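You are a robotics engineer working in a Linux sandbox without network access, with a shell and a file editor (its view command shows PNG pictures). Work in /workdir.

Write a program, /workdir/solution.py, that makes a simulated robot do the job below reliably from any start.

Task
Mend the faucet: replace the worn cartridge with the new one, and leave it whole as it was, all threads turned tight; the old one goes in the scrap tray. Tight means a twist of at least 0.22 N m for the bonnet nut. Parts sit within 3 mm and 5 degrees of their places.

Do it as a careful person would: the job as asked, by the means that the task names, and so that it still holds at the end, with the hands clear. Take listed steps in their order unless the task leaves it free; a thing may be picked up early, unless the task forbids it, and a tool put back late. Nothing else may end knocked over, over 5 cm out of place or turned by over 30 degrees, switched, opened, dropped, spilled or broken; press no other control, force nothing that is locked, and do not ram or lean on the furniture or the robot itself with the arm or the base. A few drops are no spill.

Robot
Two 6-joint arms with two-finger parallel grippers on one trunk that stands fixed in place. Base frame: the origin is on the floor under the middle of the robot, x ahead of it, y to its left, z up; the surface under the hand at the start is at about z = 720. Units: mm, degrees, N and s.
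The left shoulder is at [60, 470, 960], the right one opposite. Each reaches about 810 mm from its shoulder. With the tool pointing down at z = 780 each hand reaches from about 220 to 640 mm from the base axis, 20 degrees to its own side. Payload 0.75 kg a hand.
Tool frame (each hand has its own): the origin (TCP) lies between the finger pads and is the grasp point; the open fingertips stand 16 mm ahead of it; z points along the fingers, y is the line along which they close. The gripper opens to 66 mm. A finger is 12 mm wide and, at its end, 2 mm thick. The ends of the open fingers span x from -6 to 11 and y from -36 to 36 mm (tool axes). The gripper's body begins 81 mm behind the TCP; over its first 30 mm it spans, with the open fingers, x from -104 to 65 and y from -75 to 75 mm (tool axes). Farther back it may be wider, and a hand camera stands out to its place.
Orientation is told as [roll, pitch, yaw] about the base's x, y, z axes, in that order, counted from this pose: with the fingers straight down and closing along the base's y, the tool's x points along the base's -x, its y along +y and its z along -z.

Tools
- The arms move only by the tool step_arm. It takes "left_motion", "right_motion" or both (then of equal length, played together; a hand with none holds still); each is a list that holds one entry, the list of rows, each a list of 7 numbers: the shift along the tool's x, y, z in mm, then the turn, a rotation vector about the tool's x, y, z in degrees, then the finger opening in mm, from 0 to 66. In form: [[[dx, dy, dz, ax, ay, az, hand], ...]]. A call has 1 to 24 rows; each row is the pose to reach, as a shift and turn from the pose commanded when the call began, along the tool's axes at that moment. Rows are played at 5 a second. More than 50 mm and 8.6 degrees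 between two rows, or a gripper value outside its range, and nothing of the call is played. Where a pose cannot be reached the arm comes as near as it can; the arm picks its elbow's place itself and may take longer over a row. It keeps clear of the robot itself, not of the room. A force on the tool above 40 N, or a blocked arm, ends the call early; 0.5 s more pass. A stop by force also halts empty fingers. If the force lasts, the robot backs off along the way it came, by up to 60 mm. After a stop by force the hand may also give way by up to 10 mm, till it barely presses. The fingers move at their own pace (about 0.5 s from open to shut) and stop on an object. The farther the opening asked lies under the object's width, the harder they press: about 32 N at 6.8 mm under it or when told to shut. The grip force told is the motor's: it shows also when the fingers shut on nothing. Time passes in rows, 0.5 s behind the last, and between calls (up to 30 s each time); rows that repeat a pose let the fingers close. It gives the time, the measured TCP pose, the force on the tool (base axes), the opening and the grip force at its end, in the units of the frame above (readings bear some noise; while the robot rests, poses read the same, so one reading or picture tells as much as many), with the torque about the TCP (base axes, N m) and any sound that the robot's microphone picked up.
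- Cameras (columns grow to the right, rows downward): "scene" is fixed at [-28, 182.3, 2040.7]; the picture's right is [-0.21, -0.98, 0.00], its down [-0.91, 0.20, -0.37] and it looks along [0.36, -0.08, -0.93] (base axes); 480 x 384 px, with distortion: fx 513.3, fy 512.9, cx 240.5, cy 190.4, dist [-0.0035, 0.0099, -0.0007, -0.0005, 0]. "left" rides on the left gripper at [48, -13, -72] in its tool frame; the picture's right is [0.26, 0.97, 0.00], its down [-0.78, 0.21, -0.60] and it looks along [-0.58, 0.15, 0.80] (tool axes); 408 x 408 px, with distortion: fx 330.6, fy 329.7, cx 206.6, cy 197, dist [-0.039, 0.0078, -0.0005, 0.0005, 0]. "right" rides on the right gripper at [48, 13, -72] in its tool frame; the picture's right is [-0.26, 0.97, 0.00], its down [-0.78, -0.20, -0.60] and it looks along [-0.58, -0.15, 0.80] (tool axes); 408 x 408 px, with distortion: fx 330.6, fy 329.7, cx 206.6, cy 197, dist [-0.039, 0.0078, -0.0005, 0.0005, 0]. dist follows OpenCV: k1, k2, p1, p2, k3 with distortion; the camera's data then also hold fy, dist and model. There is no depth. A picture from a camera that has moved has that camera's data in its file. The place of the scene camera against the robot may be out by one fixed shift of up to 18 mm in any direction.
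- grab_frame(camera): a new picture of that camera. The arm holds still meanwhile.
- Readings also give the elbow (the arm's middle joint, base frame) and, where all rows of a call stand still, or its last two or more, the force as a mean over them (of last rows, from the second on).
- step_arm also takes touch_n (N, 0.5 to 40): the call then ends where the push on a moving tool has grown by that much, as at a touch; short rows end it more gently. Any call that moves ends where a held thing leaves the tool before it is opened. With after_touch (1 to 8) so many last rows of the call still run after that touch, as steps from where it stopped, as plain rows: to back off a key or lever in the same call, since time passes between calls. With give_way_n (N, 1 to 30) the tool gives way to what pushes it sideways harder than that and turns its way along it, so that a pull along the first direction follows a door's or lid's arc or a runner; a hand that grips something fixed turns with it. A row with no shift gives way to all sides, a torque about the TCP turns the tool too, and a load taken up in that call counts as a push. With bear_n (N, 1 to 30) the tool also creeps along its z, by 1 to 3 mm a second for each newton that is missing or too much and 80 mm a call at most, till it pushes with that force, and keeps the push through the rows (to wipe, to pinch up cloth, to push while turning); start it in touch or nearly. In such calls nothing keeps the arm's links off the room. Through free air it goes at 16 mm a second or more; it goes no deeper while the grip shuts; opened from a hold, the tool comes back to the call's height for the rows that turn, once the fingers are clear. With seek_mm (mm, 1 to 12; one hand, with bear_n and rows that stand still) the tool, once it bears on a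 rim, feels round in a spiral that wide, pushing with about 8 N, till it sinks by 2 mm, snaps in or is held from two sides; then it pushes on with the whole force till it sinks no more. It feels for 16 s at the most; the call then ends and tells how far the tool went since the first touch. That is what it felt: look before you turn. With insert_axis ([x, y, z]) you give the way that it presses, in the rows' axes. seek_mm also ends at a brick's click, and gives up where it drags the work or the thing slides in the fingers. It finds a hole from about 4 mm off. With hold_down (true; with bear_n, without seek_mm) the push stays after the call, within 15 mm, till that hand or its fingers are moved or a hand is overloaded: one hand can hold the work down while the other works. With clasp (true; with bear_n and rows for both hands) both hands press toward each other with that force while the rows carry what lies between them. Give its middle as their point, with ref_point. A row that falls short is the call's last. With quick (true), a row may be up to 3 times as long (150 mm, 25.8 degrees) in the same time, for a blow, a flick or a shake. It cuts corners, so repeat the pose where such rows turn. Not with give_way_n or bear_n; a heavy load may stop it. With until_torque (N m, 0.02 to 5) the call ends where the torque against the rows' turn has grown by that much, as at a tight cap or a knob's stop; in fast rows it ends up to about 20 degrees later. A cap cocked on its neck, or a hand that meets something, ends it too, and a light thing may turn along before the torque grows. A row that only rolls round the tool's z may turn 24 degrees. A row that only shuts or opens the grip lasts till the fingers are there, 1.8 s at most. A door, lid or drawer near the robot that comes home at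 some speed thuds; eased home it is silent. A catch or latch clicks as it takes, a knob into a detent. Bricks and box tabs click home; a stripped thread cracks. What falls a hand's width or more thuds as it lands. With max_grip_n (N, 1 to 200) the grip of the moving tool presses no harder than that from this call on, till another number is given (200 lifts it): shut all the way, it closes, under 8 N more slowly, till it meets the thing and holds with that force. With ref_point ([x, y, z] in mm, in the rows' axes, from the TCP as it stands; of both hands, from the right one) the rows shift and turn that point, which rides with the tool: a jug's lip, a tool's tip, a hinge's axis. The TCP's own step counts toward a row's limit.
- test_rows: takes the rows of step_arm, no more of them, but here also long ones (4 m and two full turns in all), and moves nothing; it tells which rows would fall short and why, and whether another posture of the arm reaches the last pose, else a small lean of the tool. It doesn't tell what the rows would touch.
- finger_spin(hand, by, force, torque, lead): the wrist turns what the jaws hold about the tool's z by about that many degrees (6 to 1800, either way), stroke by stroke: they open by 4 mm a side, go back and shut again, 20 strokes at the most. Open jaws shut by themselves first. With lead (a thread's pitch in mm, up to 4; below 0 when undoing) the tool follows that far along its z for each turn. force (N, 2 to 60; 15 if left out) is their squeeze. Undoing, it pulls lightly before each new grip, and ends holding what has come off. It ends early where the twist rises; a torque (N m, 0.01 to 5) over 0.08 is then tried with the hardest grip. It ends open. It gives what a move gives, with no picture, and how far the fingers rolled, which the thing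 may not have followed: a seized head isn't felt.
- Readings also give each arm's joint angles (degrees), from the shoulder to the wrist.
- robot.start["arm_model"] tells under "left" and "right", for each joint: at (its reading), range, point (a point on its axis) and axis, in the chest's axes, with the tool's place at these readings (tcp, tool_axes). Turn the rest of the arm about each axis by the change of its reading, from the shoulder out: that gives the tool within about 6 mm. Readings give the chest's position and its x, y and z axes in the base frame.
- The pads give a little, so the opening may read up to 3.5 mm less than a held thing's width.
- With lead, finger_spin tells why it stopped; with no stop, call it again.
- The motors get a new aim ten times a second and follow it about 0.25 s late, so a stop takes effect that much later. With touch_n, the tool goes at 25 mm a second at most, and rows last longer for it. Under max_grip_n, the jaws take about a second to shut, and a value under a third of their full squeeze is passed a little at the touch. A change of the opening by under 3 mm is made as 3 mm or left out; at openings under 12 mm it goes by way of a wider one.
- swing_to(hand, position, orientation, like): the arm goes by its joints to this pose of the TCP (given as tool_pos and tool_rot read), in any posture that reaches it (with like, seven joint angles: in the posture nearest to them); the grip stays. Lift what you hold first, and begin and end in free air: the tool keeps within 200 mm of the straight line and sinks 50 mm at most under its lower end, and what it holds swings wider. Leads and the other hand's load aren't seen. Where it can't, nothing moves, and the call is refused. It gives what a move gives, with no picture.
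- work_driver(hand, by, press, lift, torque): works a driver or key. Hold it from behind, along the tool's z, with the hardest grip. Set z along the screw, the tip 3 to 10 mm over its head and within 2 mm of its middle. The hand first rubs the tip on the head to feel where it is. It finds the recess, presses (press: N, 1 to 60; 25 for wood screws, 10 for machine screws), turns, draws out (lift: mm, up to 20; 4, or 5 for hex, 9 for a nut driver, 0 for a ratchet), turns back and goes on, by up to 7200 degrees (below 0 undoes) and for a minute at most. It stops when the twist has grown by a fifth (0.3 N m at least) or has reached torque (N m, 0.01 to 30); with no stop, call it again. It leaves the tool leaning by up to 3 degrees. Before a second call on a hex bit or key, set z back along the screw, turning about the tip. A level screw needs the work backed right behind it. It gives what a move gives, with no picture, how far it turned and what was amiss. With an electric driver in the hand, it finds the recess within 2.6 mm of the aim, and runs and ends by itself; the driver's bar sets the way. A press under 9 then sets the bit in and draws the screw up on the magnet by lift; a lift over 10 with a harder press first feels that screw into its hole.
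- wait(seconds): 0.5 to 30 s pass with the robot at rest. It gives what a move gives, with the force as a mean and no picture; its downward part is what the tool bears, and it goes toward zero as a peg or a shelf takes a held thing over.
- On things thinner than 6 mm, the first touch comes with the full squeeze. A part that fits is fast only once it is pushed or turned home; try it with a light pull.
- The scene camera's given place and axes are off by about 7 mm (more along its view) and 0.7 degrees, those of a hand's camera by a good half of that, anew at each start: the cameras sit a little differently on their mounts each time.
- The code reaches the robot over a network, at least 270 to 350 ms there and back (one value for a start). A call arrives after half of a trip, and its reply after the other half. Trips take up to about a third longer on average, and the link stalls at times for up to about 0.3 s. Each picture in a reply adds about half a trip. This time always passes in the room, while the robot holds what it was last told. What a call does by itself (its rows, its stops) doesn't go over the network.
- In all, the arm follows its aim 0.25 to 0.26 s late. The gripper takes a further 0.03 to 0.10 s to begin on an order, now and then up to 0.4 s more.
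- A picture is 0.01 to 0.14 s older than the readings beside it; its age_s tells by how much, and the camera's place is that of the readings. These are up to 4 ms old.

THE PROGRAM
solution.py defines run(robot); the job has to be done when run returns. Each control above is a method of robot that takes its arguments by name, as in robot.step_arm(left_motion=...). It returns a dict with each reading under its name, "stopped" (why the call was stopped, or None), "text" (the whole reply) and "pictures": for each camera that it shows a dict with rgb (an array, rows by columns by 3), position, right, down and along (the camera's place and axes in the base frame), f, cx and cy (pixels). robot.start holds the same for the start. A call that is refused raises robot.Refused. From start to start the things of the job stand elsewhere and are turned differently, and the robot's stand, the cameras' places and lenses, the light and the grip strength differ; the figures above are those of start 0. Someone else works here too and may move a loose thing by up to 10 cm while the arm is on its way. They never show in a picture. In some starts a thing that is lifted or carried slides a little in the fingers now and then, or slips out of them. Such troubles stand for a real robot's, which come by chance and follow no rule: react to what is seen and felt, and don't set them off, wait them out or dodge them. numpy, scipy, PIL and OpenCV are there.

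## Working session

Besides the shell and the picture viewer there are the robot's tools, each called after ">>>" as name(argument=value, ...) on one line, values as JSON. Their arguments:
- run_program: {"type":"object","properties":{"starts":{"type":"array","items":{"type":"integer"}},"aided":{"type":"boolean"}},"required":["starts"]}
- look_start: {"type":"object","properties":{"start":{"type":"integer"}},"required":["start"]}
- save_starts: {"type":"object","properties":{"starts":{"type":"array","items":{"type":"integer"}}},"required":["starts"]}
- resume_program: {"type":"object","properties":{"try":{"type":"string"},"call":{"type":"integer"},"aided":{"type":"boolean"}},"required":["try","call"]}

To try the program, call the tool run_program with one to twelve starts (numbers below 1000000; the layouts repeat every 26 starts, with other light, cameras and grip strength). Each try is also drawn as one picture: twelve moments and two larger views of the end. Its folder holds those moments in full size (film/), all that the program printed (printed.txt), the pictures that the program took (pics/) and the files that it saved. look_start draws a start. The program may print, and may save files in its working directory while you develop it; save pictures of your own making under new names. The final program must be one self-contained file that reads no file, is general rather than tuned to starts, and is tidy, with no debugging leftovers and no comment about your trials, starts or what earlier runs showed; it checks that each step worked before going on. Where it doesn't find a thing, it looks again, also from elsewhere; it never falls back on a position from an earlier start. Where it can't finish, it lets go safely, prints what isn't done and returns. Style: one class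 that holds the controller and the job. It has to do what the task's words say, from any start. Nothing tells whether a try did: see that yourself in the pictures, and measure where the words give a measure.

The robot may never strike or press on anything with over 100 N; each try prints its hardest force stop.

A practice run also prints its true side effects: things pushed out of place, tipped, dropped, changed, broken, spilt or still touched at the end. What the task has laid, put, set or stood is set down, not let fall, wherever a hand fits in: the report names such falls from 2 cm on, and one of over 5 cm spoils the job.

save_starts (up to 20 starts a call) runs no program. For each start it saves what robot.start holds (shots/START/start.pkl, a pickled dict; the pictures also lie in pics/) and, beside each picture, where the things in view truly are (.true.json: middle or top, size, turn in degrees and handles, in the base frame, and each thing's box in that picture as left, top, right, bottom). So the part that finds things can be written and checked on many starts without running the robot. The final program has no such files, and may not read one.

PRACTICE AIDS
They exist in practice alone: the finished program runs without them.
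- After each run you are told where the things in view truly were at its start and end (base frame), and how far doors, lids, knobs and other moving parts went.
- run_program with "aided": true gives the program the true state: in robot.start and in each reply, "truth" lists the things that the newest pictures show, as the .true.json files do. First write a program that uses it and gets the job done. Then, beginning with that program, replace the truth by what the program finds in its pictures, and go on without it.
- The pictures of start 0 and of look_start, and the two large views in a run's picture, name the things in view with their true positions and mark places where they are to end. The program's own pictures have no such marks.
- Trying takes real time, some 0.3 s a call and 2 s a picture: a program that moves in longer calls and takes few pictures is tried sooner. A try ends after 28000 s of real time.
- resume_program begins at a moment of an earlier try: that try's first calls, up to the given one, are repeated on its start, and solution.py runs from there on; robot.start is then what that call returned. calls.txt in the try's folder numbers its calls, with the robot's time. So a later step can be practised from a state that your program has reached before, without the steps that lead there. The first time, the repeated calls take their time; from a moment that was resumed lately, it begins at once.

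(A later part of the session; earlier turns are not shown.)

View /workdir/v/t.png

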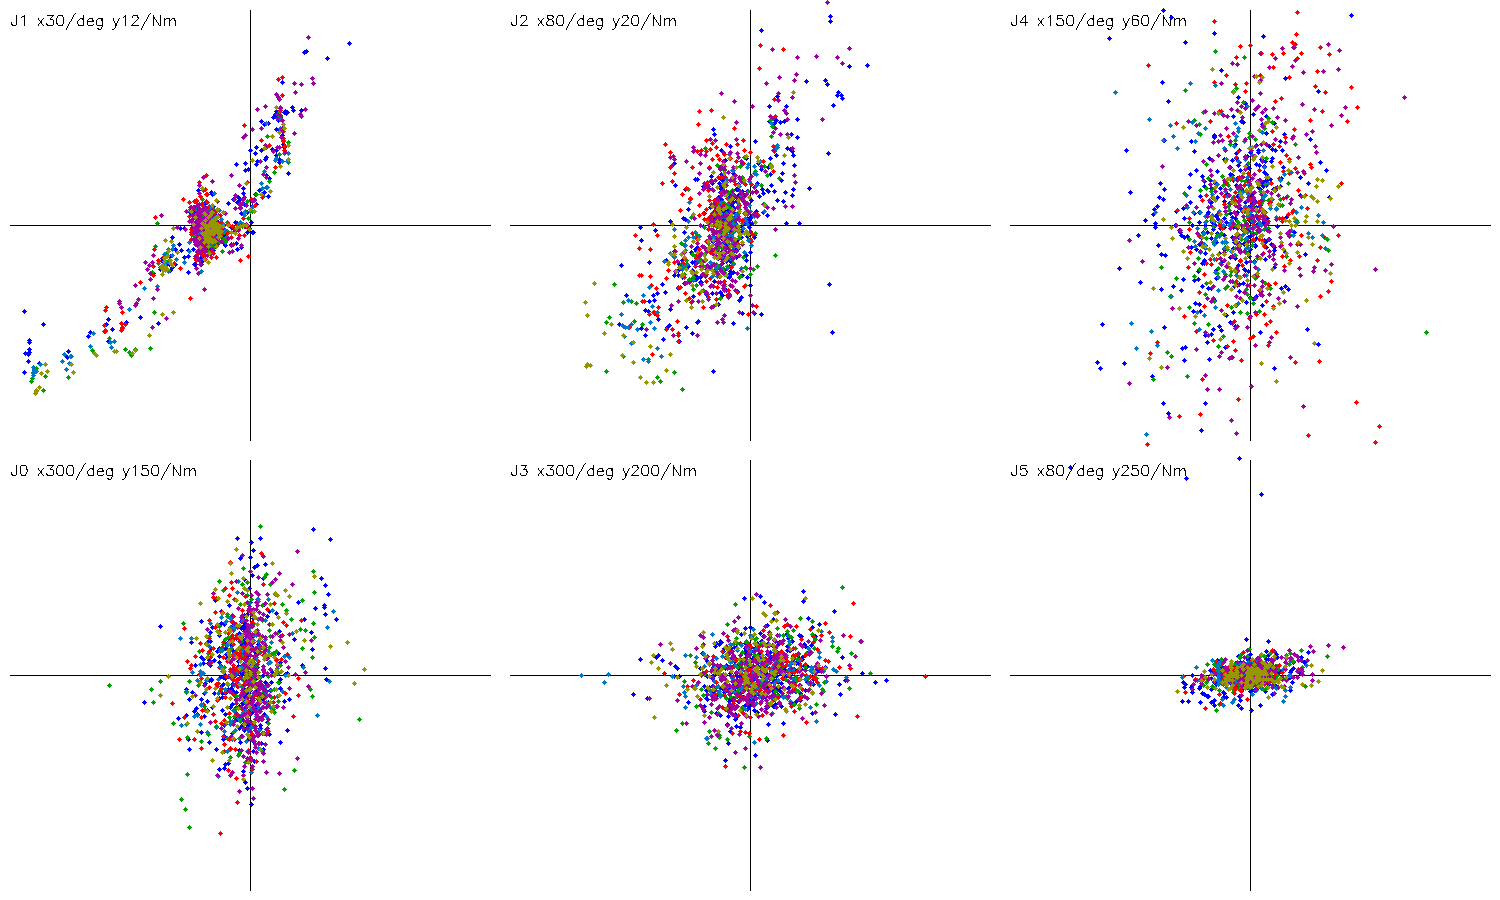

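```bash
cd /workdir && ls && wc -l src/*.py && cat src/p1.py
```

```text
dev
pics
runs
shots
solution.py
src
start0
v
  559 src/p1.py
  177 src/p2.py
  237 src/p3.py
  205 src/p4.py
  185 src/p5.py
 1363 total
"""Mend a faucet: strip it, scrap the worn cartridge, fit the new one and build it up again.

Units are mm, degrees and N. Poses are 4 x 4 matrices. A part's frame has its origin in the
middle of its underside, z up, and x toward its key or handle.
"""
import itertools
from types import SimpleNamespace

import cv2
import numpy as np
from scipy.optimize import least_squares
from scipy.spatial.transform import Rotation

TABLE = 720.0
HANDS = ("left", "right")
JOINTS = [0, 1, 3, 4, 5, 6]
UP = np.array([0.0, 0.0, 1.0])
FINGERS_DOWN = np.diag([-1.0, 1.0, -1.0, 1.0])
ALONE = np.eye(4)
STIFFNESS = np.array([1.6, 1.75, 2.2, 0.3, 0.6, 0.23])  # of the joints, N m a degree
WRIST = 200.0  # from the wrist's centre to the TCP
REACH = 596.0  # from the shoulder to the wrist's centre
OPEN = 66.0
RIM = 129.0  # height of the faucet's threaded rim over the table
TIGHT = 0.48  # twist that the nut is turned to, N m, of which the wrist's friction takes a tenth
# How far an arm may be off: joint zeros, shift and tilt of its foot, shift and turn of its camera.
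ARM_ERROR = np.array([1.5, 1.2, 1.2, 3, 3, 2, 3, 3, 3, .3, .3, .1, 4, 4, 5, .4, .4, .4])


# ---------------------------------------------------------------- poses

def pose(shift=(0, 0, 0), turn=(0, 0, 0)):
    matrix = np.eye(4)
    matrix[:3, :3] = cv2.Rodrigues(np.radians(np.asarray(turn, float)))[0]
    matrix[:3, 3] = shift
    return matrix


def from_axes(place, axes):
    return pose(place, Rotation.from_matrix(np.array(axes, float).T).as_rotvec(degrees=True))


def upright(place, yaw=0.0):
    return pose(place, (0, 0, yaw))


def inverse(matrix):
    return np.linalg.inv(matrix)


def carry(matrix, points):
    return np.asarray(points, float) @ matrix[:3, :3].T + matrix[:3, 3]


def raised(matrix, height):
    return pose((0, 0, height)) @ matrix


def rotvec(matrix):
    return Rotation.from_matrix(matrix[:3, :3]).as_rotvec(degrees=True)


def nudged(matrix, step):
    """The pose shifted and turned along its own axes."""
    return matrix @ pose(step[:3], step[3:])


def between(first, second):
    """The step that takes the first pose to the second, along the first one's axes."""
    step = inverse(first) @ second
    return np.r_[step[:3, 3], rotvec(step)]


def gap_to(first, second):
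    """The shift and turn from the first pose to the second, along the base's axes."""
    return np.r_[second[:3, 3] - first[:3, 3], rotvec(second @ inverse(first))]


def yaw_of(matrix):
    return np.degrees(np.arctan2(matrix[1, 0] - matrix[0, 1], matrix[0, 0] + matrix[1, 1]))


def tilt_of(matrix):
    return np.degrees(np.arccos(np.clip(matrix[2, 2], -1, 1)))


def wrapped(angle):
    return (angle + 180) % 360 - 180


def norm(vector, axis=None):
    return np.linalg.norm(vector, axis=axis)


# ---------------------------------------------------------------- shapes

def rectangle(x0, x1, y0, y1):
    return [(x0, y0), (x1, y0), (x1, y1), (x0, y1)]


def turned(corners, angle):
    return [tuple(carry(upright((0, 0, 0), angle), (x, y, 0))[:2]) for x, y in corners]


# wall: (radius, z) up the outside. hole: (radius, z of its floor). rings: edges (radius, z, x, y).
# blocks: (corners, bottom, top, rise along x, which edges show: top, bottom, vertical).
# berth: how much more room the arms give it.
CARTRIDGE = dict(
    wall=[(17.5, 0), (17.5, 34.5), (12, 34.6), (12, 49.5)],
    rings=[(17.5, 3, 0, 0), (17.5, 34.5, 0, 0), (12, 49.5, 0, 0)],
    blocks=[(rectangle(-5, 5, -5, 5), 49.5, 75.9, 0, "tbv"), (rectangle(16, 20.4, -2.3, 2.3), 1, 32.5, 0, "tv")])
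SHAPES = dict(
    faucet=dict(
        wall=[(36, 38.6), (36, 42), (28.4, 47), (28.4, 120), (22.9, 120.1), (22.9, 129)],
        hole=(18.3, 95.4),
        rings=[(36, 38.6, 0, 0), (28.4, 120, 0, 0), (22.9, 129, 0, 0), (18.3, 126.6, 0, 0),
               (3.2, 95.4, -3.8, 7), (3.2, 95.4, -3.8, -7)],
        blocks=[(rectangle(-59.3, 59.3, -84.6, 84.6), 14, 38.6, 0, "t"),
                (rectangle(-80, 80, 45, 80), 0, 14, 0, ""), (rectangle(-80, 80, -80, -45), 0, 14, 0, ""),
                (turned(rectangle(20, 160, -11, 11), -68), 75, 118, 0, "")]),
    lever=dict(
        wall=[(21.8, 0), (21.8, 21.4), (16.9, 28.8)],
        rings=[(21.8, 0, 0, 0), (21.8, 21.4, 0, 0), (16.9, 28.8, 0, 0), (2.9, 28.8, 0, 5), (2.9, 28.8, 0, -5)],
        blocks=[(rectangle(15, 82, -9.3, 9.3), 16, 22.3, 0.11, "t")]),
    dome=dict(
        wall=[(28.4, 0), (28.4, 25), (24.4, 30), (13.3, 32)],
        hole=(13.3, -1),
        rings=[(28.4, 0, 0, 0), (28.4, 25, 0, 0), (24.4, 30, 0, 0), (13.3, 32, 0, 0)]),
    nut=dict(
        wall=[(25.5, 0), (25.5, 11.4)],
        hole=(12.4, -1),
        rings=[(25.5, 0, 0, 0), (25.5, 11.4, 0, 0), (12.4, 22.4, 0, 0)],
        blocks=[([turned([(20.8, 0)], a)[0] for a in range(0, 360, 60)], 10, 22.4, 0, "t")]),
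    worn=CARTRIDGE,
    new=CARTRIDGE,
    tray=dict(
        blocks=[(rectangle(-65, 65, 45, 50), 0, 28, 0, "t"), (rectangle(-65, 65, -50, -45), 0, 28, 0, "t"),
                (rectangle(60, 65, -50, 50), 0, 28, 0, "t"), (rectangle(-65, -60, -50, 50), 0, 28, 0, "t")]),
    leaflet=dict(blocks=[(rectangle(0, 302, -210, 210), -60, 0, 0, "")], berth=18),
    table=dict(blocks=[(rectangle(-2000, 2000, -2000, 2000), -200, 0, 0, "")], berth=-4),
    trunk=dict(blocks=[(rectangle(-250, 185, -590, 590), 790, 840, 0, "")], berth=10))

# seat: height of its underside on the faucet. entry: how far above the seat it first meets its fit.
# grip: height of the TCP above its underside. width: what the jaws close on.
# turns: how the hand may be turned on it, the best first. vague: how little its own turn is known.
PARTS = dict(
    lever=dict(seat=153.0, entry=17.5, grip=21.0, width=43.6, vague=8,
               turns=(0, 25, -25, 180, 155, -155, 50, -50, 130, -130)),
    dome=dict(seat=120.0, entry=12.5, grip=25.0, width=56.8, vague=0.01, turns=sorted(range(-160, 181, 20), key=abs)),
    nut=dict(seat=121.0, entry=11.0, grip=21.0, width=51.0, vague=17, turns=sorted(range(-160, 181, 20), key=abs)),
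    worn=dict(seat=94.5, entry=34.5, grip=69.0, width=10.0, vague=25, turns=(0, 90, -90, 180)),
    new=dict(seat=94.5, entry=34.5, grip=69.0, width=10.0, vague=25, turns=(0, 90, -90, 180)))
NAMES = dict(lever="lever", dome="dome", nut="bonnet nut", worn="worn cartridge", new="new cartridge", tray="scrap tray")
STEPS = (("lever", "table"), ("dome", "table"), ("nut", "table"), ("worn", "tray"),
         ("new", "faucet"), ("nut", "faucet"), ("dome", "faucet"), ("lever", "faucet"))
ROUND = ("dome", "nut")
CARTRIDGES = ("worn", "new")


def finger_shape(width):
    """The edges of the two fingers that the hand's camera sees, in the tool frame."""
    lines = []
    for side in (-1, 1):
        flip = np.array([1, side, 1])
        inner = width / 2 + 0.05
        lines += [(flip * (8.6, inner + 3.1, 13), flip * (12.6, inner + 11.8, -7)),
                  (flip * (7.0, inner, 16), flip * (-0.8, inner, 16)),
                  (flip * (-2.8, inner + 0.3, 13), flip * (-19.6, inner + 5.0, -34))]
    return dict(lines=lines)


def outline(shape, eye):
    """Points on a shape's edges and contours as seen from the eye, with the edges' directions."""
    points, along = [], []
    lines = list(shape.get("lines", []))
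    for radius, z, x, y in shape.get("rings", []):
        t = np.linspace(0, 2 * np.pi, max(16, int(2.5 * radius)), endpoint=False)
        points.append(np.c_[x + radius * np.cos(t), y + radius * np.sin(t), z + 0 * t])
        along.append(np.c_[-np.sin(t), np.cos(t), 0 * t])
    wall = shape.get("wall", [])
    for (r0, z0), (r1, z1) in zip(wall, wall[1:]):
        if z1 - z0 > 9 and r0 == r1:
            spread = np.arccos(min(1, r0 / (np.hypot(*eye[:2]) + 1e-6)))
            for t in np.arctan2(eye[1], eye[0]) + np.array([-spread, spread]):
                lines.append([(r0 * np.cos(t), r0 * np.sin(t), z) for z in (z0, z1)])
    for corners, bottom, top, rise, shown in shape.get("blocks", []):
        for a, b in zip(corners, corners[1:] + corners[:1]):
            for kind, ends in (("t", ((a, top), (b, top))), ("b", ((a, bottom), (b, bottom))),
                               ("v", ((a, bottom), (a, top)))):
                if kind in shown:
                    lines.append([(x, y, z + rise * x) for (x, y), z in ends])
    for a, b in np.array(lines, float):
        count = max(2, int(0.7 * norm(b - a) ** 0.8))
        points.append(a + np.linspace(0, 1, count + 2)[1:-1, None] * (b - a))
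        along.append(np.tile((b - a) / norm(b - a), (count, 1)))
    return np.vstack(points), np.vstack(along)


def inside(shape, points, skin=0.3):
    x, y, z = np.moveaxis(points, -1, 0)
    radius = np.hypot(x, y)
    solid = np.zeros(x.shape, bool)
    if "wall" in shape:
        r, h = np.array(shape["wall"], float).T
        solid = (z > h[0] + skin) & (z < h[-1] - skin) & (radius < np.interp(z + skin, h, r) - skin)
    for corners, bottom, top, rise, _ in shape.get("blocks", []):
        block = (z - rise * x > bottom + skin) & (z - rise * x < top - skin)
        for (xa, ya), (xb, yb) in zip(corners, corners[1:] + corners[:1]):
            block &= (xb - xa) * (y - ya) - (yb - ya) * (x - xa) > skin * np.hypot(xb - xa, yb - ya)
        solid |= block
    if "hole" in shape:
        solid &= (radius > shape["hole"][0] + skin) | (z < shape["hole"][1] - skin)
    return solid


def hidden(points, eye, solids):
    """Which points one of the solids (shape, pose) hides from the eye."""
    toward = (eye - points) / norm(eye - points, 1)[:, None]
    rays = points[:, None] + np.r_[1:12:1.5, 13:40:3, 40:190:6][None, :, None] * toward[:, None]
    covered = np.zeros(len(points), bool)
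    for shape, place in solids:
        covered |= inside(shape, carry(inverse(place), rays)).any(1)
    return covered


# ---------------------------------------------------------------- pictures

def camera_pose(picture):
    return from_axes(picture["position"], [picture[key] for key in ("right", "down", "along")])


def make_view(picture, camera):
    """A picture made ready for measuring: its edge strengths and its colours with the cast taken out."""
    rgb = cv2.GaussianBlur(np.float32(picture["rgb"]), (0, 0), 0.8)
    gx, gy = (cv2.Scharr(rgb, -1, *order, scale=1 / 32) for order in ((1, 0), (0, 1)))
    lit = rgb[rgb.min(2) > 0.5 * np.percentile(rgb.min(2), 80)]
    return dict(
        camera=camera,
        focus=np.array([picture["f"], picture.get("fy", picture["f"])]),
        centre=np.array([picture["cx"], picture["cy"]]),
        dist=np.array(picture.get("dist", np.zeros(5)), float),
        colour=rgb / np.float32(np.median(lit, 0)),
        tensor=np.dstack([(gx * gx - gy * gy).mean(2), 2 * (gx * gy).mean(2)]),
        grain=max(2.5, 2.2 * float(np.median(np.sqrt((gx * gx + gy * gy).mean(2))))),
        free=np.pad(np.ones(np.array(rgb.shape[:2]) - 6, np.float32), 3))


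def project(view, points):
    local = carry(inverse(view["camera"]), points)
    x, y = np.moveaxis(np.clip(local[..., :2] / np.maximum(local[..., 2:], 1), -1.5, 1.5), -1, 0)
    k1, k2, p1, p2, k3 = view["dist"]
    r = x * x + y * y
    scale = 1 + r * (k1 + r * (k2 + r * k3))
    bent = np.stack([x * scale + 2 * p1 * x * y + p2 * (r + 2 * x * x),
                     y * scale + p1 * (r + 2 * y * y) + 2 * p2 * x * y], -1)
    return bent * view["focus"] + view["centre"]


def sight_line(view, pixel):
    flat = np.array([[(pixel - view["centre"]) / view["focus"]]])
    return view["camera"][:3, :3] @ np.r_[cv2.undistortPoints(flat, np.eye(3), view["dist"]).ravel(), 1]


def on_level(view, pixel, z):
    """Where the line of sight through a pixel meets the height z."""
    eye, line = view["camera"][:3, 3], sight_line(view, pixel)
    return eye + line * (z - eye[2]) / min(line[2], -1e-3)


def sample(image, pixels):
    flat = np.float32(pixels).reshape(-1, 2)
    grid = np.pad(flat, ((0, -len(flat) % 1024 or 1024), (0, 0))).reshape(-1, 1024, 2)
    values = cv2.remap(image, grid, None, cv2.INTER_LINEAR).reshape(-1, *image.shape[2:])
    return values[:len(flat)].reshape(*pixels.shape[:-1], *image.shape[2:])


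def across(tensor, normal):
    """The strength of edges that have this normal."""
    nx, ny = np.moveaxis(normal, -1, 0)
    return np.sqrt(np.maximum(tensor[..., 0] * (nx * nx - ny * ny) + tensor[..., 1] * 2 * nx * ny, 0))


def drawn(view, place, points, along):
    """Where edge points fall in the picture, and the edges' normals there."""
    pixels = project(view, carry(place, points))
    tangent = project(view, carry(place, points + 0.2 * along)) - pixels
    return pixels, tangent[:, ::-1] * (1, -1) / (norm(tangent, 1)[:, None] + 1e-9)


def seen_edges(view, group, place, blockers):
    """The edge points of a rigid group of (shape, pose) that nothing solid hides, in the group's frame."""
    eye = carry(inverse(place), view["camera"][:3, 3])
    edges = [(local, *outline(shape, carry(inverse(local), eye))) for shape, local in group]
    points = np.vstack([carry(local, p) for local, p, _ in edges])
    along = np.vstack([t @ local[:3, :3].T for local, _, t in edges])
    shown = ~hidden(points, eye, group + [(shape, inverse(place) @ at) for shape, at in blockers])
    return points[shown], along[shown]


def nearest_edges(view, pixels, normals, reach):
    """For each point: how far along its normal the likeliest edge lies, and how clear that edge is."""
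    steps = np.arange(-reach - 1, reach + 1.1, 0.5)
    scan = pixels[:, None] + steps[None, :, None] * normals[:, None]
    sideways = normals[:, None, ::-1] * (1, -1)
    profile = sum(across(sample(view["tensor"], scan + k * sideways), normals[:, None]) for k in (-1.2, 0, 1.2)) / 3
    profile = (profile[:, :-2] + 2 * profile[:, 1:-1] + profile[:, 2:]) / 4
    before, peak, after, steps = profile[:, :-2], profile[:, 1:-1], profile[:, 2:], steps[2:-2]
    clear = peak ** 2 / (peak ** 2 + view["grain"] ** 2) * ((peak >= before) & (peak > after))
    best = np.arange(len(pixels)), (clear * np.exp(-(steps / reach) ** 2)).argmax(1)
    bend = np.minimum(before[best] - 2 * peak[best] + after[best], -1e-6)
    return steps[best[1]] + np.clip(0.25 * (before[best] - after[best]) / bend, -0.5, 0.5), clear[best]


def refine(view, group, start, expected, spread, blockers=()):
    """Pull a pose onto the picture's edges. Gives the pose, its covariance and the share of edges found."""
    place, prior = start, np.diag(1 / np.square(spread))
    for reach, renew in ((6, True), (4, False), (3, True), (2, False), (2, False)):
        if renew:
            points, along = seen_edges(view, group, place, blockers)
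            free = sample(view["free"], project(view, carry(place, points))) > 0.9
            if free.sum() < 20:
                return dict(pose=start, cov=inverse(prior), support=0.0, shown=0.0)
            points, along = points[free], along[free]
        pixels, normals = drawn(view, place, points, along)
        offsets, clear = nearest_edges(view, pixels, normals, reach)
        slopes = np.array([((project(view, carry(nudged(place, step), points)) - pixels) * normals).sum(1) * 100
                           for step in np.eye(6) / 100]).T
        step, pull = np.zeros(6), prior @ between(place, expected)
        for softness in (0.5, 0.5, 0.3, 0.3, 0.3):
            misfit = offsets - slopes @ step
            weights = clear / (1 + (misfit / (softness * reach)) ** 2) ** 2
            information = slopes.T @ (slopes * weights[:, None]) + prior
            step = np.linalg.solve(information, slopes.T @ (weights * offsets) + pull)
        place = nudged(place, step)
    return dict(pose=place, cov=inverse(information), support=float(np.mean(clear * (abs(misfit) < 1))),
                shown=float(free.mean()))


def edge_maps(view, margin=120):
    """For twelve directions: how much an edge near each pixel stands out from its surroundings."""
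    if "maps" not in view:
        maps = []
        for angle in np.radians(np.arange(0, 180, 15)):
            strength = np.float32(across(view["tensor"], np.array([np.cos(angle), np.sin(angle)]))) ** 2
            clear = cv2.dilate(strength / (strength + 2 * view["grain"] ** 2), np.ones((2, 2)), anchor=(0, 0))
            contrast = cv2.GaussianBlur(clear, (0, 0), 1) - cv2.GaussianBlur(clear, (0, 0), 7)
            maps.append(np.pad(contrast * view["free"], margin))
        view["maps"] = np.array(maps)
    return view["maps"], margin


def search(view, group, expected, spread, window, tries, blockers=()):
    """Slide the outlines of poses near the expected one over the picture. Gives (score, pose), best first."""
    points, along = seen_edges(view, group, expected, blockers)
    if len(points) < 20:
        return []
    thin = max(1, len(points) // 160)
    points, along = points[::thin], along[::thin]
    maps, margin = edge_maps(view)
    patches = np.lib.stride_tricks.sliding_window_view(maps, (2 * window + 1,) * 2, (1, 2))
    steps = np.random.default_rng(0).uniform(-1.8, 1.8, (tries, 6)) * spread
    steps[0] = 0
    middle, results = points.mean(0), []
    anchor = carry(expected, middle)
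    for step in steps:
        place = nudged(expected, step)
        depth = anchor - view["camera"][:3, 3]
        depth /= norm(depth)
        centre = anchor + depth * (depth @ (place[:3, 3] - expected[:3, 3]))
        place[:3, 3] += centre - carry(place, middle)
        pixels, normals = drawn(view, place, points, along)
        u, v = np.clip(np.int32(np.round(pixels)) + margin - window, 0, np.array(patches.shape[2:0:-1]) - 1).T
        bins = np.int32(np.round(np.degrees(np.arctan2(normals[:, 1], normals[:, 0])) / 15)) % 12
        votes = patches[bins, v, u].mean(0)
        dv, du = np.unravel_index(votes.argmax(), votes.shape)
        results.append((float(votes.max()), place, centre, np.array([du, dv]) - window))
    best = []
    for score, place, centre, shift in sorted(results, key=lambda result: -result[0])[:4]:
        pixel = project(view, centre)
        distance = carry(inverse(view["camera"]), centre)[2]
        best.append((score, pose((sight_line(view, pixel + shift) - sight_line(view, pixel)) * distance) @ place))
    return best


def locate(view, group, expected, spread, window, tries, blockers=()):
    """The pose near the expected one that the picture's edges bear out best."""
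    starts = [expected] + [place for _, place in search(view, group, expected, spread, window, tries, blockers)]
    fits = [refine(view, group, start, expected, spread, blockers) for start in starts]
    return max(fits, key=lambda fit: fit["support"] * min(1, 0.5 + fit["shown"]))


def tints(view):
    """How red, blue and yellow each pixel is."""
    if "tints" not in view:
        r, g, b = np.moveaxis(view["colour"], -1, 0)
        level = view["colour"].max(2) + 0.15
        view["tints"] = dict(red=(r - g - np.maximum(g - b, 0)) / level, blue=(b - r) / level,
                             yellow=(np.minimum(r, 1.3 * g) - b) / level)
    return view["tints"]


def blobs(mask, least):
    """(pixel, area) of a mask's patches, the largest first."""
    count, _, stats, centres = cv2.connectedComponentsWithStats(np.uint8(mask))
    found = [(centres[i], stats[i, 4]) for i in range(1, count) if stats[i, 4] >= least]
    return sorted(found, key=lambda blob: -blob[1])


def lever_dots(view, z):
    """Poses of a lever whose red and blue dots would lie at the height z."""
    reds, blues = (blobs(tints(view)[name] * view["free"] > 0.22, 6)[:25] for name in ("red", "blue"))
    found = []
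    for (red, red_area), (blue, blue_area) in itertools.product(reds, blues):
        a, b = on_level(view, red, z), on_level(view, blue, z)
        size = 2 * np.sqrt(red_area / np.pi) / (norm(red - blue) + 1e-6)
        misfit = abs(np.log(norm(b - a) / 10 + 1e-6)) + abs(np.log(red_area / blue_area)) / 3 + abs(size - 0.58)
        if misfit < 0.7:
            yaw = np.degrees(np.arctan2(b[1] - a[1], b[0] - a[0])) - 90
            found.append((misfit, upright((a + b) / 2 - 28.8 * UP, yaw)))
    return [place for _, place in sorted(found, key=lambda item: item[0])]


PLAN_CORNER, PLAN_CELL, PLAN_SIZE = np.array([150.0, -600.0]), 4.0, (190, 300)


def plan_of(view, image, z):
    """An image of the view laid out on the level z, with x down the rows and y along them."""
    cells = np.stack(np.indices(PLAN_SIZE), -1) * PLAN_CELL + PLAN_CORNER
    return sample(image, project(view, np.dstack([cells, np.full(PLAN_SIZE, z)])))


def match_patches(plan, patches, yaws, count=1, allowed=1):
    """Where on a plan a pattern of weighted rectangles (x0, x1, y0, y1, weight) answers best."""
    half = int(max(np.hypot(max(map(abs, p[:2])), max(map(abs, p[2:4]))) for p in patches) / PLAN_CELL) + 1
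    grid = np.dstack([*(np.indices((2 * half + 1,) * 2) - half) * PLAN_CELL, np.zeros((2 * half + 1,) * 2)])
    answers = []
    for yaw in yaws:
        x, y, _ = np.moveaxis(carry(upright((0, 0, 0), -yaw), grid), -1, 0)
        masks = [((x >= x0) & (x <= x1) & (y >= y0) & (y <= y1), weight) for x0, x1, y0, y1, weight in patches]
        kernel = sum(mask * weight / mask.sum() for mask, weight in masks)
        answers.append(cv2.filter2D(np.float32(plan), -1, np.float32(kernel)))
    best, turn, found = np.max(answers, 0) * allowed, np.argmax(answers, 0), []
    for _ in range(count):
        cell = np.unravel_index(best.argmax(), best.shape)
        found.append((float(best[cell]), upright((*(np.array(cell) * PLAN_CELL + PLAN_CORNER), TABLE), yaws[turn[cell]])))
        cv2.circle(best, (int(cell[1]), int(cell[0])), 30, -1, -1)
    return found


def framed(half_x, half_y, rim, weight):
    """A rectangle that counts for a place, in a frame that counts against it."""
    x, y = half_x + rim, half_y + rim
    return [(-half_x, half_x, -half_y, half_y, 1), (half_x + 6, x, -y, y, -weight / 4), (-x, -half_x - 6, -y, y, -weight / 4),
            (-x, x, half_y + 6, y, -weight / 4), (-x, x, -y, -half_y - 6, -weight / 4)]


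def faucet_guesses(view):
    """(strength, place) where the faucet may stand: on a slab thick with dark specks, with plain table round it."""
    colour = plan_of(view, view["colour"], TABLE + 39)
    grey = cv2.GaussianBlur(np.log(colour.max(2) + 0.3), (0, 0), 1.2)
    xx, yy, xy = (cv2.Sobel(grey, -1, *order) for order in ((2, 0), (0, 2), (1, 1)))
    specks = np.clip((xx + yy) / 2 - np.hypot((xx - yy) / 2, xy), 0.02, 0.12) * 100
    plain = (np.ptp(colour, axis=2) < 0.15) & (cv2.erode(plan_of(view, view["free"], TABLE + 39), np.ones((7, 7))) > 0.9)
    return match_patches(np.where(plain, specks, 2), framed(62, 85, 70, 1), range(0, 180, 15), 3)


def leaflet_guess(view, faucet):
    """(score, pose) of the leaflet: a white sheet that leans back behind the faucet, brighter than what surrounds it."""
    white = cv2.morphologyEx(view["colour"].min(2), cv2.MORPH_CLOSE, np.ones((3, 3)))
    table = np.median(sample(white, project(view, carry(faucet, [(x, y, 0) for x in range(-120, 121, 30)
                                                                for y in (-250, -200, -150, 150, 200, 250)]))))
    paper = np.tanh(np.log(white / table + 1e-3) / 0.25).clip(0) * view["free"] + 0.5 * (1 - view["free"])
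    rim = ([(0, y, 1, 0) for y in range(-200, 201, 25)]
           + [(x, 210 * side, 0, -side) for x in range(20, 200, 25) for side in (-1, 1)])
    pairs = np.array([[(x + k * dx, y + k * dy, 0) for x, y, dx, dy in rim] for k in (10, -10)], float)
    feet = np.array([(x, y, 0) for x in range(-330, -80, 8) for y in range(-240, 241, 8)], float)
    feet, best = feet @ faucet[:3, :3].T + faucet[:3, 3], (-1, None)
    for yaw in yaw_of(faucet) + np.arange(144, 217, 3):
        lean = upright((0, 0, 0), yaw) @ pose(turn=(0, -61.3, 0))
        inner, outer = sample(paper, project(view, carry(lean, pairs)[:, None] + feet[:, None]))
        scores = (inner - outer).mean(1)
        best = max(best, (float(scores.max()), pose(feet[scores.argmax()]) @ lean), key=lambda guess: guess[0])
    return best


def tray_guess(view):
    red = plan_of(view, np.float32(tints(view)["red"] > 0.25), TABLE + 20)
    return match_patches(red, framed(62, 47, 30, 0.5), range(0, 180, 5))[0]


def tinted_spots(view, tint, z):
    """(strength, place) of the patches of a tint that have about the size of a part, the strongest first."""
    plan = plan_of(view, np.float32(np.clip(tints(view)[tint], 0, 0.6)), z)
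    return match_patches(plan, framed(14, 14, 40, 1), [0], 4)


def tint_share(view, tint, points):
    """The share of these points, as far as the view shows them, that have a tint; None if it shows too few."""
    pixels = project(view, points)
    shown = sample(view["free"], pixels) > 0.9
    return float(np.mean(sample(np.float32(tints(view)[tint]), pixels)[shown] > 0.2)) if shown.sum() > 3 else None


def keyed(view, place, blockers):
    """Of the four turns that a cartridge's square stem allows, the one that its red rib bears out."""
    rib = [(20.4, y, z) for y in (-1, 1) for z in range(6, 33, 5)] + [(x, y, 32.5) for x in (18.5, 19.5) for y in (-1, 0, 1)]
    scores = []
    for turn in (0, 90, 180, 270):
        turned_place = place @ pose(turn=turn * UP)
        points = carry(turned_place, rib)
        points = points[~hidden(points, view["camera"][:3, 3], [(CARTRIDGE, turned_place), *blockers])]
        share = tint_share(view, "red", points) if len(points) else None
        scores.append((0.3 if share is None else share - 0.1 / len(points), turned_place))
    return max(scores, key=lambda item: item[0])


def looks_right(view, name, place):
    """Whether a thing at this pose has the colour that it should have."""
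    tint, radius, z = dict(new=("blue", 15, 34.5), worn=("blue", 15, 34.5), nut=("yellow", 16, 22.4),
                           dome=("yellow", 19, 31), lever=("yellow", 12, 29), tray=("red", 40, 4))[name]
    share = tint_share(view, tint, carry(place, [(*turned([(radius, 0)], a)[0], z) for a in range(0, 360, 15)]))
    return share is None or (share > 0.4) == (name in ("new", "nut", "tray"))


def find_part(view, name, expected, spread, window, blockers):
    """The fit of a thing near its expected pose, or None."""
    group = [(SHAPES[name], ALONE)]
    fit = locate(view, group, expected, np.array(spread, float), window, 40, blockers)
    if name in CARTRIDGES:
        key, place = keyed(view, fit["pose"], blockers)
        fit = dict(refine(view, group, place, place, np.array(spread, float), blockers), key=key)
    return fit if fit["support"] > 0.45 and fit["shown"] > 0.3 and looks_right(view, name, fit["pose"]) else None


def standing_guesses(view, name, around, blockers):
    """Poses at which a thing may stand on the table about a place, the likeliest first."""
    if name == "lever":
        return lever_dots(view, TABLE + 28.8)[:3]
    if name == "tray":
        return [tray_guess(view)[1]]
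    found = []
    for x, y in itertools.product(range(-160, 161, 40), repeat=2):
        spot = np.array([around[0] + x, around[1] + y, TABLE])
        distance = norm(spot - view["camera"][:3, 3])
        if sample(view["free"], project(view, spot + [[0, 0, 25]]))[0] > 0.5:
            found += search(view, [(SHAPES[name], ALONE)], upright(spot), np.array([0, 0, 0, 0, 0, PARTS[name]["vague"]]),
                            int(24 * view["focus"][0] / distance), 6, blockers)[:1]
    found = [(score, place) for score, place in found if looks_right(view, name, place)]
    return [upright((*place[:2, 3], TABLE), yaw_of(place)) for _, place in sorted(found, key=lambda item: -item[0])[:4]]


def grasps(name, exact):
    """Poses of the tool in a part's frame, the best first. Exact work takes those from straight above."""
    part = PARTS[name]
    tilts = (0,) if exact else (0, 10, -10, 18, -18, 26, -26, 36, -36, 48, -48)
    shifts = ((0, 0),) if exact or name not in CARTRIDGES else ((0, 0), (9, 0), (9, 7), (9, -7))
    turns = part["turns"][:1] if exact and name in CARTRIDGES else part["turns"]
    return [upright((part["grip"] + lift - 10) * UP, turn) @ pose(turn=(lean, tilt, 0)) @ pose(10 * UP, (180, 0, 0))
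            for lift, lean in shifts for tilt in tilts for turn in turns]
```

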